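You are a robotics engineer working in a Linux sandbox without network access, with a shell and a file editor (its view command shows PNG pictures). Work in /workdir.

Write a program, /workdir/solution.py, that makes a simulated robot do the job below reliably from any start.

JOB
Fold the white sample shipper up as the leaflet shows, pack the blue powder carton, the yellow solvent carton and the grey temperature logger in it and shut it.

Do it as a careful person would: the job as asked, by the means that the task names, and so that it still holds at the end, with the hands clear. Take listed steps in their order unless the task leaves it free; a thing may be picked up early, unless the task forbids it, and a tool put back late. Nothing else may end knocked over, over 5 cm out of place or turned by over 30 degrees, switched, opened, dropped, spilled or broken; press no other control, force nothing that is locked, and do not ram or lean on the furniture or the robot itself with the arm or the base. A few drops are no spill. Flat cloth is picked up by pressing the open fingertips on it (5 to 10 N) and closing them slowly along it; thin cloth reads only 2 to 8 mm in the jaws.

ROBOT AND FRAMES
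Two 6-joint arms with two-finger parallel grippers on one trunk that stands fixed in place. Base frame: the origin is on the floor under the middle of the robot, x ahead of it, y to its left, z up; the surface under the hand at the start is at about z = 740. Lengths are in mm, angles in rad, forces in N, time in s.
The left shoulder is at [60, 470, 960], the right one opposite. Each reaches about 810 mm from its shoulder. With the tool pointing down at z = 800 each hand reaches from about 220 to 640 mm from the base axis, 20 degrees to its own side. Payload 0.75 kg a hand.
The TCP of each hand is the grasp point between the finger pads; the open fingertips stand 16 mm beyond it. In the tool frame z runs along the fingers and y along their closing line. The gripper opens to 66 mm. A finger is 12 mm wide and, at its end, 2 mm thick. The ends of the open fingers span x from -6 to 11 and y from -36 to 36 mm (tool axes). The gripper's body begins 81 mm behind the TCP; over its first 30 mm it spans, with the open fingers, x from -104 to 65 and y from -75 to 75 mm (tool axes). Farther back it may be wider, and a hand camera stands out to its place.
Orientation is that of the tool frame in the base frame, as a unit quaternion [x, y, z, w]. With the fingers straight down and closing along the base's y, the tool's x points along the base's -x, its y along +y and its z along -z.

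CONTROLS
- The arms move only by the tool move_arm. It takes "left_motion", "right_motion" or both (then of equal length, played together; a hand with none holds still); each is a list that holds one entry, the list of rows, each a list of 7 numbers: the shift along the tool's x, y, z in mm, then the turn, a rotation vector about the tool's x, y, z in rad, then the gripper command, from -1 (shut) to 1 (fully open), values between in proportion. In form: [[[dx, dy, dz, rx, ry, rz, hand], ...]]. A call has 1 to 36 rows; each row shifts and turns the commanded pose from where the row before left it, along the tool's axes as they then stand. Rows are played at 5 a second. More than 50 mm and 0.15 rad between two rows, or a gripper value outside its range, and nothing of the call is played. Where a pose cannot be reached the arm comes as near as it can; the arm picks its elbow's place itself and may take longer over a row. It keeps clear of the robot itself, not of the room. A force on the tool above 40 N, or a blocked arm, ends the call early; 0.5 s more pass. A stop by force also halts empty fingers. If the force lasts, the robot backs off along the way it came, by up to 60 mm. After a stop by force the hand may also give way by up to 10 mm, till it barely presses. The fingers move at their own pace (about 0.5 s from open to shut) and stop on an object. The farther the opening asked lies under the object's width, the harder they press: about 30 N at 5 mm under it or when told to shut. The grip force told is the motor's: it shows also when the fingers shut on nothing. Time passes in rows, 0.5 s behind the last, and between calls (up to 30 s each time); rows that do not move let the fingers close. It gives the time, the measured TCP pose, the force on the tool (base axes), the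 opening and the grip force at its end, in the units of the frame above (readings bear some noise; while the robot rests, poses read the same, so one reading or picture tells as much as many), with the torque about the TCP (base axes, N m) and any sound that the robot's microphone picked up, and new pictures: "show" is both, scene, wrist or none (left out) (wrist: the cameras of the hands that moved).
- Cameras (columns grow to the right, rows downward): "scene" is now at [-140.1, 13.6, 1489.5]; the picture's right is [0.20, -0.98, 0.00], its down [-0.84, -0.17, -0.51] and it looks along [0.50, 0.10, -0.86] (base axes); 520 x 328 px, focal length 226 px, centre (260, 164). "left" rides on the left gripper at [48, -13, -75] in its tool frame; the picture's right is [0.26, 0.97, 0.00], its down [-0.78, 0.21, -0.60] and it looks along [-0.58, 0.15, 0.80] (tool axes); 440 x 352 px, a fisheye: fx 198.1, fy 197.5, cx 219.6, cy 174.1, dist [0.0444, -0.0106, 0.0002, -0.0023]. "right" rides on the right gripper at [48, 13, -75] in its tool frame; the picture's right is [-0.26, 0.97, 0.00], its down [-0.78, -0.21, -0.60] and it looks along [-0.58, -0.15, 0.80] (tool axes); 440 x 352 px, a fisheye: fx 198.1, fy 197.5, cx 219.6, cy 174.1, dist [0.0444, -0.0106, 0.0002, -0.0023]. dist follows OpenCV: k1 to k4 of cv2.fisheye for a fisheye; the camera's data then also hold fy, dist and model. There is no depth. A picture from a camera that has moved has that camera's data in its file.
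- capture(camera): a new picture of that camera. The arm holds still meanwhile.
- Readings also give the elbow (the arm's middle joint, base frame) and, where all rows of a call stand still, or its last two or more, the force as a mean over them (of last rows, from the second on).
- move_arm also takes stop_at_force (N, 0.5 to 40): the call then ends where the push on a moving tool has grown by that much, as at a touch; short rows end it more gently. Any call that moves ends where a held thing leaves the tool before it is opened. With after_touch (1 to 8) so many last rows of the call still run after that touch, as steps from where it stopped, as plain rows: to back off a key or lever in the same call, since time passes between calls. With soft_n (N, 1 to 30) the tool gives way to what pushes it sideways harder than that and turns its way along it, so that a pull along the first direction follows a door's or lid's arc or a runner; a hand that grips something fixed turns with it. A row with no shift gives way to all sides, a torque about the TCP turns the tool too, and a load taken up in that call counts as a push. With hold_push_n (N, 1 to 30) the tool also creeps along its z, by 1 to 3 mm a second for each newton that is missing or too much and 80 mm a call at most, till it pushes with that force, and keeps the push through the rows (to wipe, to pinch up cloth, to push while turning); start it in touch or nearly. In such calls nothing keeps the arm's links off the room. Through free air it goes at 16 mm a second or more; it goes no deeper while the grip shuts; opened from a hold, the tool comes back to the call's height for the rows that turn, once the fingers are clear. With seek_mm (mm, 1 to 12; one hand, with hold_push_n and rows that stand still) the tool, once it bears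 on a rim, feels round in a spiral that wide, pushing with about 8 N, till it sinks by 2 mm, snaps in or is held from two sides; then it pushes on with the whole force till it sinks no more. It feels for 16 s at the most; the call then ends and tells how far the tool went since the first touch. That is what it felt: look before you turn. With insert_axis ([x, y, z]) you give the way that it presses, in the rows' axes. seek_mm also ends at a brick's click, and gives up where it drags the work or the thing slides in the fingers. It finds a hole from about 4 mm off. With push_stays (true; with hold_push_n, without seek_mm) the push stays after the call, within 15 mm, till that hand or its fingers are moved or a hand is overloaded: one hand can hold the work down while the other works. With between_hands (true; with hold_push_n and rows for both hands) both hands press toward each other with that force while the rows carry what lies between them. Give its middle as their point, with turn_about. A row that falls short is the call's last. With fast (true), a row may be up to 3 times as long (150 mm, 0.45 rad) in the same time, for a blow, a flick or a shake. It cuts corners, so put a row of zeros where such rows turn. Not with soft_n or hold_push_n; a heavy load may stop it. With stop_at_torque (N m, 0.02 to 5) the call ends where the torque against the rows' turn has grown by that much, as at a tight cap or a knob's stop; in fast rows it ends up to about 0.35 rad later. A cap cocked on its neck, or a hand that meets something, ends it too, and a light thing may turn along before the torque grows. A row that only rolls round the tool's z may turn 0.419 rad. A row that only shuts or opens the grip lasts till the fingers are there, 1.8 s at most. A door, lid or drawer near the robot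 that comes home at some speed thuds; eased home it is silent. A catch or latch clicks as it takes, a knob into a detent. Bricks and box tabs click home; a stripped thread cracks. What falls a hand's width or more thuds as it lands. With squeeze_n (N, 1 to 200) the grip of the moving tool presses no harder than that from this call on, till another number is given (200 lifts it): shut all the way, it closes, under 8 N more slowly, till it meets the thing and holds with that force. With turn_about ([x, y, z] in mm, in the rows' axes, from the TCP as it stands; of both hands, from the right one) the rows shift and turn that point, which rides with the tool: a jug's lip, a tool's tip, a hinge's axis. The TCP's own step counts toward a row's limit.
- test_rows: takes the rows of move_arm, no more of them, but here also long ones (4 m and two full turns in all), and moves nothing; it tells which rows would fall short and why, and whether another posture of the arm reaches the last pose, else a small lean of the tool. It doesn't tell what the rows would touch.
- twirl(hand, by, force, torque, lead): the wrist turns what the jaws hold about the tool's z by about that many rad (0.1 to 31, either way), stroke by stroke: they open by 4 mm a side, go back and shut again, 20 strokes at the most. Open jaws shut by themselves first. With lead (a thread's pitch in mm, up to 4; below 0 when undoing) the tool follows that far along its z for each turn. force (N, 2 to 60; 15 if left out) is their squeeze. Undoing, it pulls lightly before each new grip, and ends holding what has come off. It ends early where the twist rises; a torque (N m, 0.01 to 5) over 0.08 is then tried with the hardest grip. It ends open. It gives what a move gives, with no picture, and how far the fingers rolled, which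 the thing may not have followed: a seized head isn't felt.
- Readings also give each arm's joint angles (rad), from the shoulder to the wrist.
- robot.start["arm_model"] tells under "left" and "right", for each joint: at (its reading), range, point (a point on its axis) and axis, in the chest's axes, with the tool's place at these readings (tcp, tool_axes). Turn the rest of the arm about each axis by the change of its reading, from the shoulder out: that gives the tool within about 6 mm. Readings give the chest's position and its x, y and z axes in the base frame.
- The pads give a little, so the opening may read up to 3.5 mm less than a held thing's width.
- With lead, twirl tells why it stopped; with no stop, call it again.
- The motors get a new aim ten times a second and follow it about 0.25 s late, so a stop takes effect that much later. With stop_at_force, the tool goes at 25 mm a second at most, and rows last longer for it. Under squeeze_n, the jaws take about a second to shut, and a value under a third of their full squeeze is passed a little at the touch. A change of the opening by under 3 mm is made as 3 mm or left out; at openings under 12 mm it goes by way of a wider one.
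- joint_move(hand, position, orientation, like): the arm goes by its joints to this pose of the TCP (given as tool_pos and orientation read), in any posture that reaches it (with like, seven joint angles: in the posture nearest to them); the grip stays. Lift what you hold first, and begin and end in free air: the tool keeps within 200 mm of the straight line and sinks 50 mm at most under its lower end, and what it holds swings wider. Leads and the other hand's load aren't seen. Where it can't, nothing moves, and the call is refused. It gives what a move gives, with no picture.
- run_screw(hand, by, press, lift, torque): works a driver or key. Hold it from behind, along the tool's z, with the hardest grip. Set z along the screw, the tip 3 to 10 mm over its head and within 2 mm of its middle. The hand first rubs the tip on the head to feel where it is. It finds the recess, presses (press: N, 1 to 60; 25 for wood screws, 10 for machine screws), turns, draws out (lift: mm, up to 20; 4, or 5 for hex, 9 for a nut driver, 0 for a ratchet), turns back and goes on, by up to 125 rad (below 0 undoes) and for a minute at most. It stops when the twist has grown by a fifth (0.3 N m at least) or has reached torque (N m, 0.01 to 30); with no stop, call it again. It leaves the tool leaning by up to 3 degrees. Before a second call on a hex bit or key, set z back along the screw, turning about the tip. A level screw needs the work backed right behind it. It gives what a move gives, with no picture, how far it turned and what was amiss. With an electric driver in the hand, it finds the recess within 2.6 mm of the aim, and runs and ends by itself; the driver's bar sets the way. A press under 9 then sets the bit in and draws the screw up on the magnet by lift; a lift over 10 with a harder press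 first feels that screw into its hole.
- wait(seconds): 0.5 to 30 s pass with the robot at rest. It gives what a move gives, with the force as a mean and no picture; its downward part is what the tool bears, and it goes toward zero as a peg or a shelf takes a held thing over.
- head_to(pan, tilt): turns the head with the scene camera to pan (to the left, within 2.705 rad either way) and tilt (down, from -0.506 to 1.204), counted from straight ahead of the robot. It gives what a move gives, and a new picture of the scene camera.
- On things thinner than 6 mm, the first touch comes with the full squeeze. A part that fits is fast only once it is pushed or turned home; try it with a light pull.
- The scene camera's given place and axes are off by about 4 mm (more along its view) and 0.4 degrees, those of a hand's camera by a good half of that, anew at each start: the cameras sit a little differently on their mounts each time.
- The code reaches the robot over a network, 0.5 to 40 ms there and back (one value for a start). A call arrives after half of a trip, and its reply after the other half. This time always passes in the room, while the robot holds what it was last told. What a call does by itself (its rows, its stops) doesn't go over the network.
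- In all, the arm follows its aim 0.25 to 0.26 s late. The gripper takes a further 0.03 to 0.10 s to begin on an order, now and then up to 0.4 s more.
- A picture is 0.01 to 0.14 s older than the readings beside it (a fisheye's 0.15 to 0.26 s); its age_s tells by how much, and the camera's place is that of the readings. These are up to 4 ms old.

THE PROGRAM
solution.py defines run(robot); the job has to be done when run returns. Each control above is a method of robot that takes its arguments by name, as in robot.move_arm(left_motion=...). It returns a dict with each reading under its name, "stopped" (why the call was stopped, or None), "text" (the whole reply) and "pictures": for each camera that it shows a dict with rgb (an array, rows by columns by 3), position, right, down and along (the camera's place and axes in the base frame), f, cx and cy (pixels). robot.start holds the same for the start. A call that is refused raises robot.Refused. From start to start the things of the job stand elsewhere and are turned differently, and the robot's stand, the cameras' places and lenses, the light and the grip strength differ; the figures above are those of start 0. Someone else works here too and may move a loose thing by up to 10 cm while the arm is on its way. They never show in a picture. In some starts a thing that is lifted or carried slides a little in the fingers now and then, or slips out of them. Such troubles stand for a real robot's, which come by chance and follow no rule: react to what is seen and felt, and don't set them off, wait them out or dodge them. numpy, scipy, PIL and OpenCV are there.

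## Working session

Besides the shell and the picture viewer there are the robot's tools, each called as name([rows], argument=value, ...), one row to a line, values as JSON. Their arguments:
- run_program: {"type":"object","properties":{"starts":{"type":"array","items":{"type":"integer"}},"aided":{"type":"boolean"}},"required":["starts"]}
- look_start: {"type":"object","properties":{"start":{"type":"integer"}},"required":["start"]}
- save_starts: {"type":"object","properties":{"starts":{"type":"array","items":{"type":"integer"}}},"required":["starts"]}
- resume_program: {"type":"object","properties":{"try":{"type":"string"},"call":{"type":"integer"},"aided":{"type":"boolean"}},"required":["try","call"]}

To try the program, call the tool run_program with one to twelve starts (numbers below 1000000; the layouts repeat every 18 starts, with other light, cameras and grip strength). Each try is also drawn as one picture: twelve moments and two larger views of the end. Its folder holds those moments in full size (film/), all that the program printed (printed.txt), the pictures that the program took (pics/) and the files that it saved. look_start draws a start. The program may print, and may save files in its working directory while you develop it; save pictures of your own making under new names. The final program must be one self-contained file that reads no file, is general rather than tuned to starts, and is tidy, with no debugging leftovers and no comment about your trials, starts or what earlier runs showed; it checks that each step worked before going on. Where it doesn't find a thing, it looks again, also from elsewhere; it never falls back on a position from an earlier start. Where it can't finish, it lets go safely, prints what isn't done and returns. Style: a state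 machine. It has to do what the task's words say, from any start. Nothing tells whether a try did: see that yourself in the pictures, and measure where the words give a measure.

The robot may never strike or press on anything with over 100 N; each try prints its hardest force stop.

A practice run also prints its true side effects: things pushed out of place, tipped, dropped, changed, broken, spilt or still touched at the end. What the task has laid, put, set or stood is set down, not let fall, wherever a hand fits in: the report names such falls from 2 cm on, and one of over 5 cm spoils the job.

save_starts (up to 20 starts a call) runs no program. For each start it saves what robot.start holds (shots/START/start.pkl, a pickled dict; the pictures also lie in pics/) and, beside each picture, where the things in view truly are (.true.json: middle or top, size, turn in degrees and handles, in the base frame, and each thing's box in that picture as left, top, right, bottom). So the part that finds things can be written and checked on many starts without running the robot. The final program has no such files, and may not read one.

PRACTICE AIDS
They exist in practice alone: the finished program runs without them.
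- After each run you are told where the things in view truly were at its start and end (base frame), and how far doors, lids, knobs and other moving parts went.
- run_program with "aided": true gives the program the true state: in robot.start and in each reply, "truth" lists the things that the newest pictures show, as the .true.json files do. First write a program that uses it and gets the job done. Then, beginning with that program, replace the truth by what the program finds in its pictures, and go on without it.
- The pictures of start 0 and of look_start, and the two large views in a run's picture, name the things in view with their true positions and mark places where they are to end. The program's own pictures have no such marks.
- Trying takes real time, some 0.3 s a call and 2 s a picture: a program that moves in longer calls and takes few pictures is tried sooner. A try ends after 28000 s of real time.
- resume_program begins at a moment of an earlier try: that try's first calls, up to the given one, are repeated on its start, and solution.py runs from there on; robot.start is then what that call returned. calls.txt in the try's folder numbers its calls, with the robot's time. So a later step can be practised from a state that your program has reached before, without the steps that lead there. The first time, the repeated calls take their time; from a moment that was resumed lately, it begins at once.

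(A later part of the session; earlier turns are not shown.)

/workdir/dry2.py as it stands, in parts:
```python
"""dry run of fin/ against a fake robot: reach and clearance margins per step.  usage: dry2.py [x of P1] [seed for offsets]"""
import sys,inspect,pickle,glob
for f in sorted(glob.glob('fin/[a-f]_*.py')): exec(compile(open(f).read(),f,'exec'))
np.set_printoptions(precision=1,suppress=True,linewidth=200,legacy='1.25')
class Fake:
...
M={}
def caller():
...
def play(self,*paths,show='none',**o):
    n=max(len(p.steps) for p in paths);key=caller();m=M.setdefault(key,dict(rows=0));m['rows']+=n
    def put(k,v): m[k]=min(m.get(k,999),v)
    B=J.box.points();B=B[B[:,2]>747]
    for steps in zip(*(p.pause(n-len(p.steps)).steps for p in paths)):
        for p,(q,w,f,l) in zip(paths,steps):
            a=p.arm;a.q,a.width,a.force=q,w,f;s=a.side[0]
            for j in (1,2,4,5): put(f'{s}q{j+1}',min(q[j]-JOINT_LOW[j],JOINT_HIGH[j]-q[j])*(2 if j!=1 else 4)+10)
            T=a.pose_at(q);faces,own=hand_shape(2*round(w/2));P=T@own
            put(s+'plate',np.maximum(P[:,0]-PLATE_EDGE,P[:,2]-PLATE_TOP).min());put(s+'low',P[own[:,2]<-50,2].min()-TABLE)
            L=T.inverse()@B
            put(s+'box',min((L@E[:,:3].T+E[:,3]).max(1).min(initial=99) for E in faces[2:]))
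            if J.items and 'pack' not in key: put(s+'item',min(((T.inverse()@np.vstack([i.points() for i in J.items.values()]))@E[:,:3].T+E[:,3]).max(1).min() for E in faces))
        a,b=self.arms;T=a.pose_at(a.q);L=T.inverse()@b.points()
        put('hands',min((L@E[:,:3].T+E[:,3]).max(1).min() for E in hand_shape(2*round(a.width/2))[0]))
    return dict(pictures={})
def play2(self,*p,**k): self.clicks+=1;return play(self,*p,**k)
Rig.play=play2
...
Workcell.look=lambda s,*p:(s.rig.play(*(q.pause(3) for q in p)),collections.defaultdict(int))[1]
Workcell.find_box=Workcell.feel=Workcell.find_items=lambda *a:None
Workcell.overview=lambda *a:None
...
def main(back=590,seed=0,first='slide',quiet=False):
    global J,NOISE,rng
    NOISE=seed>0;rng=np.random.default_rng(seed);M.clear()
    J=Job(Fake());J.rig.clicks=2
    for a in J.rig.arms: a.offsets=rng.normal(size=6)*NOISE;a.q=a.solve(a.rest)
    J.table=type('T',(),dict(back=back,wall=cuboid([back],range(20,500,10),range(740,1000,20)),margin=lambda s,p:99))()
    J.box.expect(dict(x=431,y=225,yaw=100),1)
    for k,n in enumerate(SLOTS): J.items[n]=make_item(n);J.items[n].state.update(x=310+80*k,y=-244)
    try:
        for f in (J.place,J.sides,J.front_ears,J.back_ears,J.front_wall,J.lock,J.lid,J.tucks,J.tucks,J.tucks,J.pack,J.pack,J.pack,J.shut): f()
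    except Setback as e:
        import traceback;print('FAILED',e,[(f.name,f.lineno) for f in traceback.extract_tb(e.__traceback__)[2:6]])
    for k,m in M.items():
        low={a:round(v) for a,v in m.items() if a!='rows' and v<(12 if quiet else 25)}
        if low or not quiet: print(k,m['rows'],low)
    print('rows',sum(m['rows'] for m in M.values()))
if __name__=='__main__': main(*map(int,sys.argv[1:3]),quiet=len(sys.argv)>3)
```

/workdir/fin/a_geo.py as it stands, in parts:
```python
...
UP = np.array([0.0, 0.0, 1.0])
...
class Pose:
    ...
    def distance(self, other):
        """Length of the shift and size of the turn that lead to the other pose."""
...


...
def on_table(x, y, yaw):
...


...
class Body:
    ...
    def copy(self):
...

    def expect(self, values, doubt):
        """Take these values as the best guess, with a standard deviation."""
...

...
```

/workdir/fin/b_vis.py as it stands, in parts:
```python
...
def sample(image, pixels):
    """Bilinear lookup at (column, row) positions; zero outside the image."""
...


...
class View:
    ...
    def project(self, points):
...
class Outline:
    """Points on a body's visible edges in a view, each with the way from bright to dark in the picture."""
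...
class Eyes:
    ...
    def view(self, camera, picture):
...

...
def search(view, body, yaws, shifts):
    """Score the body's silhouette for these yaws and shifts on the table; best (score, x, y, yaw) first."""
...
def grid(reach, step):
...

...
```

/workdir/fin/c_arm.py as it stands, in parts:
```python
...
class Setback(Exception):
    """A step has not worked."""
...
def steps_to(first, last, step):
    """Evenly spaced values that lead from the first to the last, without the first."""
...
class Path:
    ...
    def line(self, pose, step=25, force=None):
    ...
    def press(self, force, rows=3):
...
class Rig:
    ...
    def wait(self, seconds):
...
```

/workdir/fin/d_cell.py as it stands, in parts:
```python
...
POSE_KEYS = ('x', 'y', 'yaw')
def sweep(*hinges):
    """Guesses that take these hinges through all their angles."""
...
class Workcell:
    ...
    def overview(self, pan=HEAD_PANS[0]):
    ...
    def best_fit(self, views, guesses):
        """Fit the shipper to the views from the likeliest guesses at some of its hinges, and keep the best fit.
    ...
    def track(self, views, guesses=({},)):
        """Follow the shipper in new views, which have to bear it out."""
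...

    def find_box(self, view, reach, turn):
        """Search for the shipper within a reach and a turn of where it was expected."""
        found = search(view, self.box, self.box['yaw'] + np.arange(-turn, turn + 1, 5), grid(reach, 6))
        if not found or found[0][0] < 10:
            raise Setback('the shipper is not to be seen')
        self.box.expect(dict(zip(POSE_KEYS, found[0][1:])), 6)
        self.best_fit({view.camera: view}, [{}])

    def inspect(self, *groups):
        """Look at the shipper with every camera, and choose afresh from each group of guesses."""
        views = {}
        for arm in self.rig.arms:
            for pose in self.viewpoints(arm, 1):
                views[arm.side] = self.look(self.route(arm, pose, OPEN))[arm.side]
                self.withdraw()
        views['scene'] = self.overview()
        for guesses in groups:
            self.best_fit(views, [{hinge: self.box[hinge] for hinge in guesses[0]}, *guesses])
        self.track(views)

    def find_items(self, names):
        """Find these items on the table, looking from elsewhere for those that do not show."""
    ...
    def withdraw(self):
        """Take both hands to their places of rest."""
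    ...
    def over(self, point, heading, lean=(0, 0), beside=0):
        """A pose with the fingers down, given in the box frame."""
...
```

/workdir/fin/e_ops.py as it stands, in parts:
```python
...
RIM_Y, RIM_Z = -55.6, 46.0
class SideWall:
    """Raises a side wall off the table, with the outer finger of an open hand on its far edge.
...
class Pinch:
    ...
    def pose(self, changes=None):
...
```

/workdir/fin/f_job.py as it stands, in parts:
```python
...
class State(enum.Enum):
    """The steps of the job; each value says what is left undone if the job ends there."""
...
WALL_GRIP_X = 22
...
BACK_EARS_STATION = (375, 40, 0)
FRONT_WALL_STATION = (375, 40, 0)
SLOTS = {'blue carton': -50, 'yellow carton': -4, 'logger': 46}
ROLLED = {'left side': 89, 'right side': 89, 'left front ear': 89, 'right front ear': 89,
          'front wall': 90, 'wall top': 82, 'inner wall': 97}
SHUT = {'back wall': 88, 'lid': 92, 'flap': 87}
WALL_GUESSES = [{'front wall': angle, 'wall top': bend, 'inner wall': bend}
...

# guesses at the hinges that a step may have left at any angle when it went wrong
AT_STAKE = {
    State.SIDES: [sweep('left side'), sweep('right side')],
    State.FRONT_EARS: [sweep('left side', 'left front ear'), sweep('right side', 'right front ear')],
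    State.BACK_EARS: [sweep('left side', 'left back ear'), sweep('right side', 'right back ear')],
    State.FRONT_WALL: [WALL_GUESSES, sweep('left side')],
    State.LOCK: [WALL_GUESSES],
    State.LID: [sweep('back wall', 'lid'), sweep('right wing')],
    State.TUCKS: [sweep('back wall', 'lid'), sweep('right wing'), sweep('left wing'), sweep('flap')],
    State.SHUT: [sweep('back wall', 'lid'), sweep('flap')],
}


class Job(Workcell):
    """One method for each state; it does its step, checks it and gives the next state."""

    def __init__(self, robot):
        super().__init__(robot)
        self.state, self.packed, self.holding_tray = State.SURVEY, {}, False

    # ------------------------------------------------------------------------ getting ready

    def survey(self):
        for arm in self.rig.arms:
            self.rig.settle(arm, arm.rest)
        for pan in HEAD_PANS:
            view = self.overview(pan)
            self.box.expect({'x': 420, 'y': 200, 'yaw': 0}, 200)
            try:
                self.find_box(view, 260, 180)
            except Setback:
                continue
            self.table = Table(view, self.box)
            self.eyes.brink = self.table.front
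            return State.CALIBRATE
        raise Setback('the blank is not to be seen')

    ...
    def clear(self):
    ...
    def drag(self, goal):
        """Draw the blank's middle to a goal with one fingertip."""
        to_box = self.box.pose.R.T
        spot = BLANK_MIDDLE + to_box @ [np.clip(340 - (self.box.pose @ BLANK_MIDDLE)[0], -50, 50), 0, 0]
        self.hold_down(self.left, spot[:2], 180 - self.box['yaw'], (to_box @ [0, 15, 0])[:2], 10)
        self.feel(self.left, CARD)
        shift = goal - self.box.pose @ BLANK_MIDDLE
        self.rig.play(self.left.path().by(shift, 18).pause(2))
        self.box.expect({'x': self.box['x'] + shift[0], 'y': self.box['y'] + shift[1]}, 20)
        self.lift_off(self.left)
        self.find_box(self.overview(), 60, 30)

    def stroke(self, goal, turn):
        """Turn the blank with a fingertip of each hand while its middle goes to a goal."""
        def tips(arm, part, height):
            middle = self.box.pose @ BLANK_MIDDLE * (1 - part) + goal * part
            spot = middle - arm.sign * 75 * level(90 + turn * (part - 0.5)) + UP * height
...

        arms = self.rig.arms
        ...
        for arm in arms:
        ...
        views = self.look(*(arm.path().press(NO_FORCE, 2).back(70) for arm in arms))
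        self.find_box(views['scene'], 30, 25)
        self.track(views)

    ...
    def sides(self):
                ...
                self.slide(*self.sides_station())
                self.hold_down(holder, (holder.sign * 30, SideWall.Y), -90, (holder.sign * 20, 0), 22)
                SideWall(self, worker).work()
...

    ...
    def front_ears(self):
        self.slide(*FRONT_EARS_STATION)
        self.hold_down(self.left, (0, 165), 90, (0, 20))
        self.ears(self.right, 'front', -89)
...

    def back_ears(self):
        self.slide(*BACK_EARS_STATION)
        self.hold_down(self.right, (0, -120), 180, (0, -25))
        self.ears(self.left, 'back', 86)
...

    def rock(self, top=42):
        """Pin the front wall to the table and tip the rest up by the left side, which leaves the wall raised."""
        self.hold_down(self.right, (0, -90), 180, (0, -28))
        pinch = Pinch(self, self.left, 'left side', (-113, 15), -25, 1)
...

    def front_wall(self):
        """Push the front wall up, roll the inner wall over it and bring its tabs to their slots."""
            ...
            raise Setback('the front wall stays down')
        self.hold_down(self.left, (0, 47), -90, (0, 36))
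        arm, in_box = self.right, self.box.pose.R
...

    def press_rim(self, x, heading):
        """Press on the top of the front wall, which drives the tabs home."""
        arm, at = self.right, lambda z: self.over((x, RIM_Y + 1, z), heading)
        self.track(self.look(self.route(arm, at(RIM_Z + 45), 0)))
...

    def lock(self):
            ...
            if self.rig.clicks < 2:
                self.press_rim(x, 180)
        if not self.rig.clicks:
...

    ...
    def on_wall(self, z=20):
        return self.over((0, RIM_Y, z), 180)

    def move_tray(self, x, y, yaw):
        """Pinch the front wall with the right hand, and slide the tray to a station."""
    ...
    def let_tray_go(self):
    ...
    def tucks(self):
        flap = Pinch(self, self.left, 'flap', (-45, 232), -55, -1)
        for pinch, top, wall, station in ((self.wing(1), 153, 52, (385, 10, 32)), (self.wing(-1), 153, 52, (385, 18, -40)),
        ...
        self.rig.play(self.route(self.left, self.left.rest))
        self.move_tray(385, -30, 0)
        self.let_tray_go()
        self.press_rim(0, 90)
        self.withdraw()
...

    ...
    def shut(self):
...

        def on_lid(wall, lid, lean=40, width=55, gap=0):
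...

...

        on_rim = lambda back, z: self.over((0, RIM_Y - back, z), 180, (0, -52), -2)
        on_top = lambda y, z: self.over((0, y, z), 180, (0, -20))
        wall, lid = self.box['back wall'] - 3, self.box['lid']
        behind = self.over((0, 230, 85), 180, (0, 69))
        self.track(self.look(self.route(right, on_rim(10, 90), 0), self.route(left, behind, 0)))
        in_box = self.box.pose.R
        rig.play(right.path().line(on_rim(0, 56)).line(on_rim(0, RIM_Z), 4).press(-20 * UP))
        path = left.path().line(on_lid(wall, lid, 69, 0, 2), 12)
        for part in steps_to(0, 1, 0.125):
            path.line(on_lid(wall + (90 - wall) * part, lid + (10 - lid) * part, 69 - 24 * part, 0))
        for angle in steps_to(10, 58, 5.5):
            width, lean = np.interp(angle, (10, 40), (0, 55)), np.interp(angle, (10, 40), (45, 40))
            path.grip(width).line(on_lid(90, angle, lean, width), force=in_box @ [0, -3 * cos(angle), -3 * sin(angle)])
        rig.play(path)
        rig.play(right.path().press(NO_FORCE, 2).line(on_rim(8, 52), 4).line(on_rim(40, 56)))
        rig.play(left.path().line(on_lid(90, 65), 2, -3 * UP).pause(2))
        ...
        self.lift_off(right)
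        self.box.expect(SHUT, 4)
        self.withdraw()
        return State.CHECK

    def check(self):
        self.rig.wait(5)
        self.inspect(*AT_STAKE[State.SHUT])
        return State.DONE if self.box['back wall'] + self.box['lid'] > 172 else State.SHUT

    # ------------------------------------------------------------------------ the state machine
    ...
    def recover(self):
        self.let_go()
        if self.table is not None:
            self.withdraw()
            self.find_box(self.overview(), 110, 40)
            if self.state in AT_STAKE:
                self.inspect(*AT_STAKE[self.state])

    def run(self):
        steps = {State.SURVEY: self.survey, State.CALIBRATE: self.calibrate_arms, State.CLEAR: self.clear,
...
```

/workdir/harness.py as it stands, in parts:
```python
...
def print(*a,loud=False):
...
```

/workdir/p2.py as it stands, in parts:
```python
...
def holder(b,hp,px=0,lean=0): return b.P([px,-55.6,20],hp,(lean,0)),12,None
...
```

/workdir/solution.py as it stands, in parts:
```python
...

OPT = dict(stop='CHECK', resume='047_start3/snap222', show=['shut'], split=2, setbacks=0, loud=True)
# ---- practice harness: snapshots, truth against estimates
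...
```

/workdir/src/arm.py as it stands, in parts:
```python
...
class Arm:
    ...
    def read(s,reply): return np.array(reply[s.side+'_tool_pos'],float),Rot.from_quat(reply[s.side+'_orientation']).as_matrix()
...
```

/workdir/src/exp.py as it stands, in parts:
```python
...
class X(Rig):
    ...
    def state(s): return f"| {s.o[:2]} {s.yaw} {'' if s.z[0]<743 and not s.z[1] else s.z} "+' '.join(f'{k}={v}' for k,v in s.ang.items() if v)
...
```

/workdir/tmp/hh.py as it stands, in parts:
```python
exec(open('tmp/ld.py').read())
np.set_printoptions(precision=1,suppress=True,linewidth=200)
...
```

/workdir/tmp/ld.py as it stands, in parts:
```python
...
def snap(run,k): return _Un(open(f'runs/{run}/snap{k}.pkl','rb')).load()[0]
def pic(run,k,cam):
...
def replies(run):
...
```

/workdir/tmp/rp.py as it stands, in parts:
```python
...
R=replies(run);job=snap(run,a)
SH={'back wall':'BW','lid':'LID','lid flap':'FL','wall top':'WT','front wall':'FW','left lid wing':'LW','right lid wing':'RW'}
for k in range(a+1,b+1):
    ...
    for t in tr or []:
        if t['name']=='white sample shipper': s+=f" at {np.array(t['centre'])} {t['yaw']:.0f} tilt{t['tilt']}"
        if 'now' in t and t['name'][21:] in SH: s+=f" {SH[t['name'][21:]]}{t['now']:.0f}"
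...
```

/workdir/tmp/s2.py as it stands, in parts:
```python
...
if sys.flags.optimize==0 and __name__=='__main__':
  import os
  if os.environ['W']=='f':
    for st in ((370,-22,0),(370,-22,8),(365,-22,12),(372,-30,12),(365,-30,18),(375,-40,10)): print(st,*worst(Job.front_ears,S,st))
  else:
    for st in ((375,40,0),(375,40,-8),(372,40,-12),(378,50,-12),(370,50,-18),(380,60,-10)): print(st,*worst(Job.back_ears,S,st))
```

```bash
cd /workdir && python3 - <<'EOF'
s=open('dry2.py').read()
s=s.replace("J=Job(Fake());J.rig.clicks=2","J=Job(Fake());J.rig.clicks=0")
s=s.replace("def play2(self,*p,**k): self.clicks+=1;return play(self,*p,**k)","def play2(self,*p,**k): self.clicks+='press_rim' in caller();return play(self,*p,**k)")
s=s.replace("v<(12 if quiet else 25)","v<(45 if a=='hands' else 25)-13*quiet")
s=s.replace("for f in sorted(glob.glob('fin/[a-f]_*.py')): exec(compile(open(f).read(),f,'exec'))","""import os
SUBS=eval(os.environ.get('SUBS','[]'))
for f in sorted(glob.glob('fin/[a-f]_*.py')):
    src=open(f).read()
    for a_,b_ in SUBS: src=src.replace(a_,b_)
    exec(compile(src,f,'exec'))""")
s=s.replace("        if low or not quiet: print(k,m['rows'],low)","        if low and re.search(os.environ.get('ONLY',''),k): print(k,m['rows'],low)")
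s=s.replace("import sys,inspect","import re,sys,inspect")
open('dry2.py','w').write(s)
EOF
time python3 dry2.py; nproc
```

```text
sides.work 55 {'hands': 34}
sides.work.bite 28 {'hands': 33}
sides.work.lift 42 {'hands': 23}
sides.work.turn_over 62 {'lq5': 22, 'lplate': 21, 'hands': 18}
sides.lift_off 10 {'hands': 43}
front_ears.slide.stroke 73 {'rbox': 18}
front_ears.ears.take 51 {'rplate': 24}
front_ears.ears.fold 90 {'rplate': 25, 'hands': 22}
back_ears.slide.stroke 44 {'rbox': 24}
back_ears.ears.take 51 {'lplate': 24}
back_ears.ears.fold 90 {'lplate': 25, 'hands': 28}
front_wall.rock.take 27 {'lplate': 23}
front_wall.rock 52 {'lplate': 25, 'hands': 12}
front_wall.rock.release 8 {'lplate': 25}
front_wall 84 {'hands': 17}
front_wall.lift_off 5 {'hands': 26}
lid.fold 38 {'lbox': 9, 'hands': 44}
tucks.fold 71 {'lbox': 14, 'hands': 20}
pack.run 219 {'rbox': 15}
shut 105 {'ritem': 21, 'llow': 19, 'lbox': -11, 'litem': 19, 'hands': 34}
shut.lift_off 10 {'lbox': -10, 'litem': 19, 'hands': 34, 'ritem': 21}
rows 2079
2
real	0m4.125s
user	0m4.297s
sys	0m0.028s
```

```bash
cd /workdir && cat > tune.py <<'EOF'
"""search of free parameters in a dry run: tune.py name"""
import os,sys
CASES={
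'sides':([("(holder.sign * 30, SideWall.Y), -90, (holder.sign * 20, 0)","(holder.sign * T[0], SideWall.Y), -90+T[1]*(holder.sign if T[4] else 1), (holder.sign * T[2], T[3])")],'sides',[(30,),(0,30,-30,50,-50),(20,27),(0,15,-15),(0,1)]),
'fe':([("(0, 165), 90, (0, 20)","(T[0], T[1]), T[2], (T[3], T[4])")],'front_ears',[(0,),(165,190),(90,130,180,-90,-135),(0,),(20,32)]),
'be':([("(0, -120), 180, (0, -25)","(T[0], T[1]), T[2], (T[3], T[4])")],'back_ears',[(0,),(-120,-135),(180,150,210),(0,),(-25,-35,-42)]),
'rock':([("(0, -90), 180, (0, -28)","(T[0], T[1]), T[2], (T[3], T[4])")],'front_wall',[(0,25),(-90,),(180,150,210),(0,15),(-28,-36,-44)]),
'roll':([("(0, 47), -90, (0, 36)","(T[0], T[1]), T[2], (T[3], T[4])")],'front_wall',[(0,-20),(47,70),(-90,-120,-60),(0,-15),(36,44)]),
'flap':([("(-45, 232), -55, -1","(T[0], 232), T[1], -1"),("self.over((0, RIM_Y, z), 180)","self.over((T[2], RIM_Y, z), 180, (T[3], 0))")],'tucks3',[(-45,-55),(-55,-45,-35),(0,30),(0,20,-20)]),
}
subs,step,ranges=CASES[sys.argv[1]];os.environ['SUBS']=repr(subs)
src=open('dry2.py').read().replace("if __name__=='__main__'","if 0")
T=[r[0] for r in ranges]
src=src.replace("for f in (J.place,J.sides,J.front_ears,J.back_ears,J.front_wall,J.lock,J.lid,J.tucks,J.tucks,J.tucks,J.pack,J.pack,J.pack,J.shut): f()",
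"""for n in 'place sides front_ears back_ears front_wall lock lid tucks tucks3 tucks pack pack pack shut'.split():
            if n==step: return
            getattr(J,n.rstrip('3'))()""")
exec(src);main();J0=J;res=[]
for T in itertools.product(*ranges):
    J=copy.deepcopy(J0);M.clear()
    try: getattr(J,step.rstrip('3'))()
    except Setback as e: continue
    keys={'rock':'rock','roll':r'^front_wall(\.lift_off)?$'}.get(sys.argv[1],'')
    w={}
    for k,m in M.items():
        if 'slide' in k or not re.search(keys,k): continue
        for a,v in m.items():
            if a!='rows': w[a]=min(w.get(a,999),v)
    res.append((w['hands'],T,{a:round(v) for a,v in w.items() if v<22 and a!='hands'}))
for r in sorted(res,key=lambda r:-r[0])[:int(sys.argv[2]) if len(sys.argv)>2 else 12]: print(round(r[0]),*r[1:])
EOF
(for c in sides fe be; do echo $c; python3 tune.py $c; done) > tmp/o1 & (for c in rock roll flap; do echo $c; python3 tune.py $c 14; done) > tmp/o2; wait; cat tmp/o1 tmp/o2
```

```text
sides
38 (30, -30, 27, 15, 1) {'lplate': 21, 'lbox': 22}
36 (30, -50, 27, 0, 1) {'lq5': 18, 'lplate': 21, 'lbox': 21}
36 (30, -50, 27, 15, 1) {'lplate': 21}
35 (30, 30, 27, -15, 1) {'lplate': 21, 'lbox': 6}
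34 (30, -50, 27, 15, 0) {'lplate': 21, 'lbox': 14}
32 (30, 50, 27, 15, 0) {'lplate': 21}
32 (30, 50, 27, 15, 1) {'lplate': 21, 'lbox': 14}
32 (30, -30, 20, 15, 1) {'rq3': 21, 'lplate': 21}
32 (30, -30, 27, 0, 1) {'lq5': 18, 'lplate': 21, 'lbox': 21}
31 (30, -50, 27, 0, 0) {'lq5': 20, 'lplate': 21, 'lbox': 21}
31 (30, -30, 27, -15, 0) {'lplate': 21, 'lbox': 6}
29 (30, 0, 27, 15, 0) {'lplate': 21, 'lbox': 18}
fe
109 (0, 190, -90, 0, 32) {}
93 (0, 190, 180, 0, 32) {}
93 (0, 190, -90, 0, 20) {}
88 (0, 165, -90, 0, 32) {}
86 (0, 190, -135, 0, 32) {}
78 (0, 190, 130, 0, 32) {}
77 (0, 190, 180, 0, 20) {}
75 (0, 190, -135, 0, 20) {}
72 (0, 165, 180, 0, 32) {}
71 (0, 165, -135, 0, 32) {}
70 (0, 165, -90, 0, 20) {}
65 (0, 190, 130, 0, 20) {}
be
66 (0, -135, 180, 0, -42) {'ritem': 5}
63 (0, -135, 150, 0, -42) {'ritem': 6}
60 (0, -135, 210, 0, -42) {'ritem': 8}
55 (0, -135, 180, 0, -35) {'ritem': 18}
55 (0, -120, 180, 0, -42) {'ritem': 16}
54 (0, -135, 150, 0, -35) {'ritem': 14}
51 (0, -120, 150, 0, -42) {'ritem': 13}
49 (0, -135, 210, 0, -35) {'ritem': 18}
49 (0, -120, 210, 0, -42) {'ritem': 17}
44 (0, -120, 180, 0, -35) {}
42 (0, -120, 150, 0, -35) {'ritem': 22}
41 (0, -135, 150, 0, -25) {}
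rock
60 (25, -90, 180, 15, -44) {'rlow': 12}
55 (25, -90, 180, 15, -36) {}
55 (25, -90, 150, 15, -44) {'rlow': 11}
52 (25, -90, 180, 15, -28) {}
49 (25, -90, 210, 15, -44) {'rlow': 14}
49 (25, -90, 150, 0, -44) {'rlow': 19}
43 (25, -90, 150, 0, -36) {}
42 (0, -90, 150, 15, -44) {'rlow': 11}
41 (25, -90, 150, 15, -36) {}
38 (0, -90, 150, 15, -36) {}
37 (0, -90, 150, 0, -44) {'rlow': 19}
37 (0, -90, 180, 0, -44) {'rlow': 20}
37 (0, -90, 180, 15, -44) {'rlow': 12}
36 (25, -90, 180, 0, -44) {'rlow': 20}
roll
52 (0, 70, -120, -15, 44) {'llow': 17}
51 (-20, 70, -60, -15, 44) {'llow': 0}
50 (-20, 70, -120, -15, 44) {'llow': 17}
50 (-20, 70, -120, 0, 44) {'llow': 11}
47 (-20, 70, -90, -15, 44) {'llow': 1}
46 (-20, 70, -60, -15, 36) {'llow': 21}
45 (0, 70, -60, -15, 44) {'llow': 0}
45 (-20, 70, -60, 0, 44) {'llow': 11}
44 (0, 70, -90, -15, 44) {'llow': 1}
43 (0, 70, -120, -15, 36) {}
43 (-20, 70, -90, 0, 44) {'llow': 8}
43 (0, 70, -90, 0, 44) {'llow': 8}
43 (-20, 70, -120, -15, 36) {}
40 (-20, 47, -120, -15, 44) {'llow': 17}
flap
23 (-55, -55, 0, 0) {}
23 (-55, -55, 0, 20) {}
23 (-55, -55, 0, -20) {}
23 (-55, -55, 30, 0) {}
23 (-55, -55, 30, 20) {}
23 (-55, -55, 30, -20) {}
20 (-45, -55, 0, 0) {}
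20 (-45, -55, 0, 20) {}
20 (-45, -55, 0, -20) {}
20 (-45, -55, 30, 0) {}
20 (-45, -55, 30, 20) {}
20 (-45, -55, 30, -20) {}
```

```bash
cd /workdir && python3 - <<'EOF'
s=open('tune.py').read()
s=s.replace("[(30,),(0,30,-30,50,-50),(20,27),(0,15,-15),(0,1)]","[(30,),(0,-30,-60,-90,30,60,90),(20,25),(20,30,-25),(0,1)]")
s=s.replace("'tucks3',[(-45,-55),(-55,-45,-35),(0,30),(0,20,-20)]","'lid',[(-45,),(-55,-62),(0,20),(0,12,20,-12)]")
s=s.replace("    try: getattr(J,step.rstrip('3'))()","    try: getattr(J,step)();[J.tucks() for _ in range(3*(step=='lid'))]")
open('tune.py','w').write(s)
EOF
python3 tune.py sides 14 > tmp/o1 & python3 tune.py flap 16 > tmp/o2; wait; cat tmp/o1; echo; cat tmp/o2
```

```text
41 (30, -60, 25, -25, 1) {'lplate': -6, 'lbox': -1}
36 (30, -60, 20, -25, 1) {'lplate': 2, 'lbox': 2}
35 (30, -90, 25, -25, 1) {'lplate': -9, 'lbox': 7}
31 (30, -30, 25, -25, 0) {'lplate': 9, 'lbox': -1}
31 (30, 30, 25, -25, 1) {'lplate': 9, 'lbox': -1}
29 (30, -90, 20, -25, 1) {'lplate': -3, 'lbox': 13}
27 (30, 30, 20, -25, 0) {'lq6': 13, 'lplate': 4, 'lbox': 12}
26 (30, 0, 25, -25, 0) {'lplate': 7, 'lbox': 5}
26 (30, 0, 25, -25, 1) {'lplate': 7, 'lbox': 5}
25 (30, 90, 25, -25, 0) {'lplate': -9, 'lbox': 7}
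24 (30, -30, 20, -25, 1) {'lq6': 13, 'lplate': 4, 'lbox': 12}
22 (30, -30, 20, -25, 0) {'lplate': 13, 'lbox': 2}
22 (30, 30, 20, -25, 1) {'lplate': 13, 'lbox': 2}
22 (30, 0, 20, -25, 0) {'lplate': 12, 'lbox': 12}

31 (-45, -55, 20, 0) {'lbox': 9}
20 (-45, -62, 20, 0) {'lbox': 9}
20 (-45, -55, 0, 0) {'lbox': 9}
7 (-45, -55, 20, -12) {'lbox': 9}
6 (-45, -62, 0, 0) {'lbox': 9}
3 (-45, -62, 20, -12) {'lbox': 9}
3 (-45, -62, 0, -12) {'rbox': 20, 'lbox': 9}
2 (-45, -55, 0, -12) {'rbox': 20, 'lbox': 9}
```

```bash
cd /workdir && python3 - <<'EOF'
s=open('dry2.py').read()
s=s.replace("            if J.items and 'pack'","            if f[2]<-15 and 'shut' not in key and 'rim' not in key: put(s+'fing',10+min((L@E[:,:3].T+E[:,3]).max(1).min(initial=99) for E in faces[:2]))\n            if J.items and 'pack'")
open('dry2.py','w').write(s)
s=open('tune.py').read()
s=s.replace("[(30,),(0,-30,-60,-90,30,60,90),(20,25),(20,30,-25),(0,1)]","[(20,30),(0,-15,-30,-60,-90,90),(20,25,30),(0,15),(1,)]")
s=s.replace("[(-45,),(-55,-62),(0,20),(0,12,20,-12)]","[(-45,-52),(-55,-50),(25,35,45),(0,)]")
open('tune.py','w').write(s)
EOF
python3 tune.py sides 26 > tmp/o1 & python3 tune.py flap 16 > tmp/o2; wait; cat tmp/o1; echo; cat tmp/o2
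```

```text
41 (30, -90, 30, 15, 1) {'lplate': 21, 'lbox': 13, 'lfing': 6}
39 (30, -30, 30, 15, 1) {'lplate': 21, 'lbox': 20, 'lfing': 3}
38 (30, -60, 30, 15, 1) {'lplate': 21, 'lbox': 21, 'lfing': 5}
35 (30, -15, 30, 15, 1) {'lplate': 21, 'lbox': 18, 'lfing': 4}
35 (20, -90, 30, 0, 1) {'lq5': 10, 'lq6': 16, 'lplate': 21, 'lfing': 17}
35 (30, -30, 25, 15, 1) {'lplate': 21, 'lfing': 8}
34 (20, -90, 30, 15, 1) {'lplate': 21, 'lbox': 15, 'lfing': 16}
34 (30, -90, 25, 15, 1) {'lplate': 21, 'lbox': 17, 'lfing': 12}
34 (20, -30, 30, 15, 1) {'lplate': 21, 'lbox': 17, 'lfing': 8}
34 (30, -90, 25, 0, 1) {'lq6': 11, 'lplate': 21, 'lfing': 17}
33 (20, -30, 25, 15, 1) {'lplate': 21, 'lbox': 20, 'lfing': 13}
33 (20, -60, 30, 0, 1) {'lq5': 10, 'lplate': 21, 'lfing': 8}
32 (30, -30, 20, 15, 1) {'rq3': 21, 'lplate': 21, 'lfing': 13}
32 (30, -60, 25, 15, 1) {'lplate': 21, 'lfing': 9}
32 (20, -60, 30, 15, 1) {'lplate': 21, 'lbox': 19, 'lfing': 8}
31 (30, -60, 25, 0, 1) {'lplate': 21, 'lfing': 9}
31 (30, 0, 30, 15, 1) {'lplate': 21, 'lbox': 17, 'lfing': 9}
29 (20, -30, 30, 0, 1) {'lq5': 11, 'lplate': 21, 'lbox': 18, 'lfing': 9}
29 (30, -30, 25, 0, 1) {'lplate': 21, 'lfing': 11}
28 (20, -90, 25, 15, 1) {'lplate': 21, 'lbox': 21, 'lfing': 21}
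28 (30, -90, 20, 15, 1) {'lplate': 21, 'lbox': 21, 'lfing': 18}
28 (30, 0, 25, 15, 1) {'lplate': 21, 'lbox': 18, 'lfing': 15}
28 (20, -90, 25, 0, 1) {'lq6': 10, 'lplate': 21}
27 (30, -15, 25, 15, 1) {'lplate': 21, 'lbox': 21, 'lfing': 10}
27 (20, -15, 30, 15, 1) {'lplate': 21, 'lbox': 15, 'lfing': 11}
27 (20, -30, 20, 15, 1) {'rq2': 20, 'rq3': 18, 'lplate': 21, 'lfing': 18}

36 (-45, -50, 25, 0) {'rbox': 19, 'lq5': 13, 'lbox': 9}
36 (-52, -55, 25, 0) {'rbox': 19, 'lbox': 9}
36 (-52, -50, 25, 0) {'rbox': 19, 'lq5': 12, 'lbox': 9}
33 (-45, -55, 25, 0) {'rbox': 19, 'lbox': 9}
31 (-45, -55, 35, 0) {'rq2': 12, 'rq3': 12, 'rbox': 19, 'lbox': 9}
31 (-45, -50, 35, 0) {'rq2': 12, 'rq3': 12, 'rbox': 19, 'lq5': 13, 'lbox': 9}
31 (-52, -55, 35, 0) {'rq2': 12, 'rq3': 12, 'rbox': 19, 'lbox': 9}
31 (-52, -50, 35, 0) {'rq2': 12, 'rq3': 12, 'rbox': 19, 'lq5': 12, 'lbox': 9}
```

```bash
cd /workdir && python3 - <<'EOF'
s=open('tune.py').read()
s=s.replace("[(0,-20),(47,70),(-90,-120,-60),(0,-15),(36,44)]","[(0,-12),(47,),(-90,-120,-150,180,-60),(0,-15,-25),(28,36,42)]")
open('tune.py','w').write(s)
EOF
python3 tune.py roll 30
```

```text
40 (-12, 47, 180, -25, 42) {'rfing': 7, 'llow': 14}
39 (-12, 47, -60, -25, 42) {'rfing': 7, 'llow': -5}
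39 (-12, 47, -150, -25, 42) {'rfing': 7, 'llow': 9}
37 (-12, 47, -90, -25, 42) {'rfing': 7, 'llow': -2}
37 (0, 47, -120, -25, 42) {'rfing': 7, 'llow': 8, 'lbox': 20}
37 (-12, 47, 180, -25, 36) {'rfing': 7, 'lbox': 22}
35 (-12, 47, -120, -15, 42) {'rfing': 7, 'llow': 21}
35 (0, 47, -60, -25, 42) {'rfing': 7, 'llow': -5}
35 (-12, 47, -120, -25, 42) {'rfing': 7, 'llow': 8}
35 (0, 47, -150, -25, 42) {'rfing': 7, 'llow': 9, 'lbox': 20}
34 (0, 47, -120, -15, 42) {'rfing': 7, 'llow': 21}
33 (-12, 47, -120, 0, 42) {'rfing': 7, 'llow': 16}
33 (-12, 47, -60, -15, 42) {'rfing': 7, 'llow': 5}
33 (0, 47, 180, -25, 42) {'rfing': 7, 'llow': 14, 'lbox': 20}
33 (-12, 47, -150, -15, 42) {'rfing': 7, 'llow': 17}
33 (-12, 47, -90, -25, 36) {'rfing': 7, 'llow': 14}
32 (-12, 47, -60, -25, 36) {'rfing': 7, 'llow': 8}
32 (0, 47, -90, -25, 42) {'rfing': 7, 'llow': -2}
32 (-12, 47, -150, -25, 36) {'rfing': 7, 'llow': 20, 'lbox': 22}
32 (0, 47, -120, -25, 36) {'rfing': 7, 'llow': 18, 'lbox': 17}
30 (0, 47, 180, -25, 36) {'rfing': 7, 'lbox': 17}
28 (0, 47, -60, -15, 42) {'rfing': 7, 'llow': 5}
28 (0, 47, -120, -15, 36) {'rfing': 7}
28 (0, 47, -60, -25, 36) {'rfing': 7, 'llow': 8}
28 (0, 47, -150, -15, 42) {'rfing': 7, 'llow': 17}
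28 (0, 47, -150, -25, 36) {'rfing': 7, 'llow': 20, 'lbox': 17}
28 (-12, 47, -120, -25, 36) {'rfing': 7, 'llow': 18, 'lbox': 22}
28 (-12, 47, -90, -15, 42) {'rfing': 7, 'llow': 6}
28 (-12, 47, 180, -15, 42) {'rfing': 7, 'llow': 19}
28 (0, 47, -120, 0, 42) {'rfing': 7, 'llow': 16}
```

```bash
cd /workdir && python3 - <<'EOF'
def sub(path,pairs):
    s=open(path).read()
    for a,b in pairs:
        assert s.count(a)==1,(path,a,s.count(a))
        s=s.replace(a,b)
    open(path,'w').write(s)
open('tmp/sub.py','w').write('''def sub(path,pairs):
    s=open(path).read()
    for a,b in pairs:
        assert s.count(a)==1,(path,a,s.count(a))
        s=s.replace(a,b)
    open(path,'w').write(s)
''')
sub('fin/f_job.py',[
("(holder.sign * 30, SideWall.Y), -90, (holder.sign * 20, 0), 22)","(holder.sign * 26, SideWall.Y), -90 - 90 * holder.sign, (holder.sign * 27, 13), 22)"),
("(0, 165), 90, (0, 20))","(0, 175), 130, (0, 25))"),
("(0, -120), 180, (0, -25))","(0, -122), 180, (0, -34))"),
("(0, -90), 180, (0, -28))","(15, -90), 180, (15, -30))"),
("(0, 47), -90, (0, 36))","(-10, 47), 180, (-22, 37))"),
("(-45, 232), -55, -1)","(-52, 232), -55, -1)"),
("self.over((0, RIM_Y, z), 180)\n","self.over((WALL_GRIP_X, RIM_Y, z), 180)\n"),
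("def press_rim(self, x, heading):","def press_rim(self, x):"),
("self.over((x, RIM_Y + 1, z), heading)","self.over((x, RIM_Y + 1, z), 90)"),
("self.press_rim(x, 180)","self.press_rim(x)"),
("self.press_rim(0, 90)","self.press_rim(0)"),
("self.over((0, RIM_Y - back, z), 180, (0, -52), -2)","self.over((0, RIM_Y - back, z), 180, (0, -57), -2)"),
("""        rig.play(right.path().line(on_rim(0, 56)).line(on_rim(0, RIM_Z), 4).press(-20 * UP))
        path = left.path().line(on_lid(wall, lid, 69, 0, 2), 12)
        for part in steps_to(0, 1, 0.125):
            path.line(on_lid(wall + (90 - wall) * part, lid + (10 - lid) * part, 69 - 24 * part, 0))
        for angle in steps_to(10, 58, 5.5):
            width, lean = np.interp(angle, (10, 40), (0, 55)), np.interp(angle, (10, 40), (45, 40))
""","""        rig.play(right.path().line(on_rim(-12, 56)).line(on_rim(-12, RIM_Z - 2), 4).press(-14 * UP))
        path = left.path().line(on_lid(wall, lid, 69, 0, 2), 12)
        for part in steps_to(0, 1, 0.125):
            path.line(on_lid(wall + (90 - wall) * part, lid + 10 * part, 69 - 24 * part, 0))
        for angle in steps_to(lid + 10, 58, 5.5):
            width, lean = np.interp(angle, (lid + 10, 50), (0, 55)), np.interp(angle, (10, 40), (45, 40))
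"""),
(".line(on_rim(8, 52), 4).line(on_rim(40, 56)))",".line(on_rim(-10, 55), 4).line(on_rim(40, 58)))"),
("""        wall, lid = self.box['back wall'] - 3, self.box['lid']
""","""        shift, turn = self.box.pose.distance(on_table(*PACKING_STATION))
        if shift > 20 or turn > 8:
            self.move_tray(*PACKING_STATION)
            self.let_tray_go()
        wall, lid = self.box['back wall'] - 3, min(self.box['lid'], 35)
"""),
("self.move_tray(385, -30, 0)","self.move_tray(*PACKING_STATION)"),
("FRONT_WALL_STATION = (375, 40, 0)\n","FRONT_WALL_STATION = (375, 40, 0)\nPACKING_STATION = (385, -30, 0)\n"),
("        self.inspect(*AT_STAKE[State.SHUT])\n","        self.inspect(LID_POSTURES[::-1])\n"),
("""    State.LID: [sweep('back wall', 'lid'), sweep('right wing')],
    State.TUCKS: [sweep('back wall', 'lid'), sweep('right wing'), sweep('left wing'), sweep('flap')],
    State.SHUT: [sweep('back wall', 'lid'), sweep('flap')],
""","""    State.LID: [sweep('right wing')],
    State.TUCKS: [sweep('right wing'), sweep('left wing'), sweep('flap')],
"""),
("\n# guesses at the hinges","""LID_POSTURES = [{'back wall': wall, 'lid': lid} for wall, lid in ((0, 0), (22, 0), (42, 0), (48, 30), (80, 70), (88, 92))]

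# guesses at the hinges"""),
("""        if self.table is not None:
            self.withdraw()
            self.find_box(self.overview(), 110, 40)
            if self.state in AT_STAKE:
                self.inspect(*AT_STAKE[self.state])
""","""        if self.table is not None:
            self.withdraw()
            postures = POSTURES.get(self.state, [{}])
            self.find_box({'scene': self.overview()}, 110, 40, postures)
            if self.state in AT_STAKE or self.state in POSTURES:
                self.inspect(postures, *AT_STAKE.get(self.state, ()))
"""),
("\n\nclass Job(Workcell):","""POSTURES = {State.LID: LID_POSTURES[:3], State.TUCKS: LID_POSTURES[2:3],
            State.SHUT: LID_POSTURES[2:], State.CHECK: LID_POSTURES[2:]}


class Job(Workcell):"""),
("self.inspect(LID_POSTURES[::-1])","self.inspect(POSTURES[State.CHECK])"),
("self.find_box(view, 260, 180)","self.find_box({'scene': view}, 260, 180)"),
("self.find_box(self.overview(), 60, 30)","self.find_box({'scene': self.overview()}, 60, 30)"),
("self.find_box(views['scene'], 30, 25)","self.find_box({'scene': views['scene']}, 30, 25)"),
])
sub('fin/d_cell.py',[
('''    def find_box(self, view, reach, turn):
        """Search for the shipper within a reach and a turn of where it was expected."""
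        found = search(view, self.box, self.box['yaw'] + np.arange(-turn, turn + 1, 5), grid(reach, 6))
        if not found or found[0][0] < 10:
            raise Setback('the shipper is not to be seen')
        self.box.expect(dict(zip(POSE_KEYS, found[0][1:])), 6)
        self.best_fit({view.camera: view}, [{}])

    def inspect(self, *groups):
        """Look at the shipper with every camera, and choose afresh from each group of guesses."""
''','''    def find_box(self, views, reach, turn, postures=({},)):
        """Search for the shipper, in each of these postures, within a reach and a turn of where it was expected."""
        guesses = []
        for posture in postures:
            box = self.box.copy()
            box.state.update(posture)
            found = search(views['scene'], box, box['yaw'] + np.arange(-turn, turn + 1, 5), grid(reach, 6))
            if found and found[0][0] >= 10:
                guesses.append({**posture, **dict(zip(POSE_KEYS, found[0][1:]))})
        if not guesses:
            raise Setback('the shipper is not to be seen')
        self.best_fit(views, guesses)

    def inspect(self, postures, *groups):
        """Look at the shipper with every camera, and choose afresh from the postures and each group of guesses."""
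'''),
("""        for guesses in groups:
""","""        self.find_box(views, 90, 25, postures)
        for guesses in groups:
"""),
])
EOF
sed -i "s/Workcell.find_box=Workcell.feel=Workcell.find_items=lambda \*a:None/Workcell.find_box=Workcell.feel=Workcell.find_items=lambda *a:None/" dry2.py; python3 dry2.py; sed -n 262,300p fin/b_vis.py
cat > tmp/chk.py <<'EOF'
exec(open('tmp/ld.py').read())
import time
def truth(R,k):
    A={}
    for kk in range(k-8,k+1):
        for t in R[kk][4] or []:
            if t['name']=='white sample shipper': A['p']=[round(v) for v in (*t['centre'][:2],t['yaw'])]
            if t['name'][21:] in('back wall','lid','lid flap') and 'now' in t: A[t['name'][21:]]=round(t['now'])
    return A
for run,ks in (('047_start3',(233,261,278,295)),('047_start10',(243,260,277)),('047_start4',(244,)),('047_start13',(262,)),('047_start8',(277,))):
    R=replies(run);first=snap(run,ks[0])
    for k in ks:
        j=snap(run,k)
        if k!=ks[0]:
            t=truth(R,k-11)['p'];j.box.state.update(x=t[0],y=t[1],yaw=t[2])
        views={}
        for kk in range(k+1,k+7):
            for c,w in(('left',k+2),('right',k+4),('scene',k+6)):
                if kk==w: views[c]=j.eyes.view(c,pic(run,kk,c))
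        t0=time.time();j.find_box(views,90,25,POSTURES[State.CHECK]);m=j.best_fit(views,[{}]);b=j.box
        n=sum(len(Outline(v,b).points) for v in views.values())
        print(run,k,truth(R,k+6),[round(b[x]) for x in('x','y','yaw','back wall','lid','flap')],m[0],round(m[1]),n,'%.1fs'%(time.time()-t0))
EOF
python3 tmp/chk.py
```

```text
sides.hold_down 58 {'lbox': 17, 'lfing': 14}
sides.work.lift 42 {'hands': 41}
sides.work.turn_over 62 {'lq5': 22, 'lplate': 21, 'hands': 34}
sides.lift_off 10 {'lbox': 17}
front_ears.slide.stroke 73 {'rbox': 18}
front_ears.ears.take 51 {'rplate': 24}
front_ears.ears.fold 90 {'rplate': 25}
back_ears.slide.stroke 44 {'rbox': 24}
back_ears.ears.take 51 {'lplate': 24}
back_ears.ears.fold 90 {'lplate': 25, 'hands': 43}
front_wall.rock.take 27 {'lplate': 23}
front_wall.rock 52 {'lplate': 25}
front_wall.rock.release 8 {'lplate': 25}
front_wall.hold_down 24 {'lq5': 15, 'lbox': 24, 'lfing': 10}
front_wall 85 {'hands': 32, 'rfing': 7}
front_wall.lift_off 5 {'lbox': 24, 'hands': 39}
lid 34 {'hands': 38}
lid.fold 38 {'lbox': 9, 'hands': 41}
tucks.move_tray 29 {'rbox': 22}
tucks.fold 71 {'lbox': 14, 'hands': 34}
pack.run 219 {'rbox': 15}
shut 107 {'ritem': 21, 'llow': 19, 'lbox': -11, 'litem': 19, 'hands': 34}
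shut.lift_off 10 {'lbox': -10, 'litem': 19, 'hands': 34, 'ritem': 21}
rows 2077
            step = np.zeros(len(guess))
            for tolerance in (3, 1.5, 1, 1):
                weight = 1 / (1 + ((misses - rows @ step) / (tolerance * np.maximum(spread, noise / 2))) ** 2) / noise ** 2
                normal = stiffness + rows.T @ (rows * weight[:, None])
                step = np.linalg.solve(normal, rows.T @ (weight * misses) + stiffness @ (prior - guess))
            guess += step
            body.state.update(zip(keys, guess[39:]))
            for view, jitter in zip(views, guess[39 + size:].reshape(-1, 6)):
                view.jitter = jitter.copy()
        cov = np.linalg.inv(normal)
        body.doubt.update(zip(keys, np.sqrt(np.diag(cov)[39:])))
        for view in views:
            self._place(view, guess)
        if learn:
            self.errors, self.cov = guess[:39], cov[:39, :39]
        return int((abs(misses - rows @ step) < noise).sum())

    def learn_height(self, side, slopes, miss):
        """Take in that a fingertip which touches a known surface reads `miss` too low."""
        row = np.zeros(39)
        row[self.BLOCKS[side]][:6] = slopes
        gain = self.cov @ row / (row @ self.cov @ row + 0.7 ** 2)
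        self.errors = self.errors + gain * miss
        self.cov = self.cov - np.outer(gain, row @ self.cov)


def search(view, body, yaws, shifts):
    """Score the body's silhouette for these yaws and shifts on the table; best (score, x, y, yaw) first."""
    card, table = (cv2.GaussianBlur(view.from_above(mask), (0, 0), 0.8) for mask in (view.card, view.table))
    results = []
    for yaw in yaws:
        outline = Outline(view, body, {'yaw': yaw})
        chosen = np.flatnonzero(outline.free)[::2]
        if len(chosen) < 5:
            continue
        spots = view.shadow(outline.points[chosen])
        ahead = np.stack([((view.project(spots + step) - outline.pixels[chosen]) * outline.across[chosen]).sum(1)
                          for step in np.eye(3)], 1) * [1, 1, 0]
        inner, outer = (map_pixels(spots + way * 8 * unit(ahead)) + shifts[:, None, ::-1] / MAP_STEP for way in (-1, 1))
047_start3 233 {'p': [378, -86, 9], 'lid': 23, 'lid flap': 79, 'back wall': 36} [375, -90, 9, 56, 18, 83] 140 1 457 0.7s
047_start3 261 {'p': [385, -111, 14], 'back wall': 30, 'lid': 23, 'lid flap': 79} [382, -113, 14, 102, 77, 88] 196 0 623 0.7s
047_start3 278 {'p': [384, -104, 16], 'back wall': 29, 'lid': 22, 'lid flap': 79} [385, -115, 15, 103, 77, 88] 203 1 638 0.7s
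047_start3 295 {'p': [377, -114, 22], 'back wall': 27, 'lid': 20, 'lid flap': 75} [382, -126, 21, 51, 25, 81] 116 3 445 0.6s
047_start10 243 {'p': [374, -73, 4], 'lid': 29, 'lid flap': 80, 'back wall': 39} [373, -73, 4, 58, 22, 79] 105 1 479 0.6s
047_start10 260 {'p': [377, -107, 11], 'back wall': 32, 'lid': 25, 'lid flap': 80} [377, -102, 11, 43, 32, 92] 110 16 538 0.7s
047_start10 277 {'p': [378, -112, 17], 'back wall': 29, 'lid': 22, 'lid flap': 79} [382, -119, 16, 47, 25, 89] 110 2 465 0.6s
047_start4 244 {'p': [383, -29, 1], 'lid flap': 85, 'lid': 94, 'back wall': 87} [384, -30, 0, 87, 93, 87] 349 0 606 0.6s
047_start13 262 {'p': [382, -39, -1], 'lid flap': 87, 'lid': 93, 'back wall': 87} [385, -36, 0, 86, 93, 87] 365 0 536 0.6s
047_start8 277 {'p': [377, -37, -1], 'lid flap': 86, 'lid': 94, 'back wall': 87} [375, -37, -1, 84, 97, 87] 376 0 611 0.6s
```

```bash
cd /workdir && python3 - <<'EOF'
exec(open('tmp/sub.py').read())
sub('fin/d_cell.py',[
('''        """Look at the shipper with every camera, and choose afresh from the postures and each group of guesses."""
        views = {}
''','''        """Look at the shipper with every camera, and choose afresh from the postures and each group of guesses.

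        The hands keep clear of the first posture, which is to be the tallest.
        """
        views = {}
        self.box.expect(postures[0], 6)
'''),
("""            self.best_fit(views, [{hinge: self.box[hinge] for hinge in guesses[0]}, *guesses])
        self.track(views)
""","""            self.best_fit(views, [{hinge: self.box[hinge] for hinge in guesses[0]}, *guesses])
        self.track(views)
        return views
"""),
])
sub('fin/f_job.py',[
("""LID_POSTURES = [{'back wall': wall, 'lid': lid} for wall, lid in ((0, 0), (22, 0), (42, 0), (48, 30), (80, 70), (88, 92))]
""","""RAISED, SPRUNG, AJAR = ({'back wall': wall, 'lid': lid} for wall, lid in ((42, 0), (48, 30), (82, 72)))
"""),
("""POSTURES = {State.LID: LID_POSTURES[:3], State.TUCKS: LID_POSTURES[2:3],
            State.SHUT: LID_POSTURES[2:], State.CHECK: LID_POSTURES[2:]}
""","""POSTURES = {
    State.LID: [RAISED, {'back wall': 22}, {'back wall': 0}],
    State.TUCKS: [RAISED],
    State.SHUT: [SPRUNG, RAISED],
}
"""),
("SHUT = {'back wall': 88, 'lid': 92, 'flap': 87}","SHUT = {'back wall': 87, 'lid': 93}"),
("""        self.rig.wait(5)
        self.inspect(POSTURES[State.CHECK])
        return State.DONE if self.box['back wall'] + self.box['lid'] > 172 else State.SHUT
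""","""        \"\"\"See that the lid stays down by itself, with nothing of the contents in sight.\"\"\"
        self.box.expect(SPRUNG, 6)
        self.withdraw()
        self.rig.wait(5)
        views = self.inspect([SPRUNG, AJAR, SHUT])
        inside = self.box.pose @ np.insert(grid(1, 0.1) * [75, 48], 2, 34, axis=1)
        if any(sample(view.yellow, view.project(inside)).mean() > 0.01 for view in views.values()):
            self.find_box(views, 30, 10, [SPRUNG])
        return State.DONE if all(abs(self.box[hinge] - angle) < 9 for hinge, angle in SHUT.items()) else State.SHUT
"""),
("""        self.box.expect(SHUT, 4)
        self.withdraw()
        return State.CHECK""","""        return State.CHECK"""),
])
s=open('tmp/chk.py').read()
s=s.replace("POSTURES[State.CHECK]","[SPRUNG,AJAR,SHUT]").replace("        print(run,k","        inside = b.pose @ np.insert(grid(1, 0.1) * [75, 48], 2, 34, axis=1);print(['%.3f'%sample(v.yellow, v.project(inside)).mean() for v in views.values()],end=' ')\n        print(run,k")
open('tmp/chk.py','w').write(s)
EOF
grep -n "def grid" -A3 fin/b_vis.py; python3 tmp/chk.py
```

```text
317:def grid(reach, step):
318-    line = np.arange(-reach, reach + 0.1, step)
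319-    return np.array(list(itertools.product(line, line)))
320-
['0.000', '0.000', '0.073'] 047_start3 233 {'p': [378, -86, 9], 'lid': 23, 'lid flap': 79, 'back wall': 36} [375, -90, 9, 56, 18, 83] 140 1 457 0.6s
['0.000', '0.010', '0.070'] 047_start3 261 {'p': [385, -111, 14], 'back wall': 30, 'lid': 23, 'lid flap': 79} [382, -113, 13, 102, 78, 88] 200 0 612 0.5s
['0.000', '0.017', '0.072'] 047_start3 278 {'p': [384, -104, 16], 'back wall': 29, 'lid': 22, 'lid flap': 79} [382, -108, 15, 49, 28, 89] 127 5 478 0.4s
['0.000', '0.051', '0.059'] 047_start3 295 {'p': [377, -114, 22], 'back wall': 27, 'lid': 20, 'lid flap': 75} [381, -126, 21, 50, 26, 80] 116 2 444 0.5s
['0.000', '0.001', '0.053'] 047_start10 243 {'p': [374, -73, 4], 'lid': 29, 'lid flap': 80, 'back wall': 39} [372, -73, 4, 58, 22, 79] 107 1 482 0.6s
['0.000', '0.000', '0.065'] 047_start10 260 {'p': [377, -107, 11], 'back wall': 32, 'lid': 25, 'lid flap': 80} [377, -102, 11, 43, 32, 92] 104 16 516 0.6s
['0.000', '0.022', '0.072'] 047_start10 277 {'p': [378, -112, 17], 'back wall': 29, 'lid': 22, 'lid flap': 79} [381, -119, 16, 48, 25, 88] 112 2 460 0.5s
['0.000', '0.000', '0.000'] 047_start4 244 {'p': [383, -29, 1], 'lid flap': 85, 'lid': 94, 'back wall': 87} [384, -30, 0, 87, 93, 87] 346 0 606 0.6s
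['0.000', '0.000', '0.000'] 047_start13 262 {'p': [382, -39, -1], 'lid flap': 87, 'lid': 93, 'back wall': 87} [385, -36, 0, 86, 93, 87] 365 0 535 0.6s
['0.000', '0.000', '0.000'] 047_start8 277 {'p': [377, -37, -1], 'lid flap': 86, 'lid': 94, 'back wall': 87} [375, -37, -1, 84, 97, 87] 378 0 611 0.6s
```

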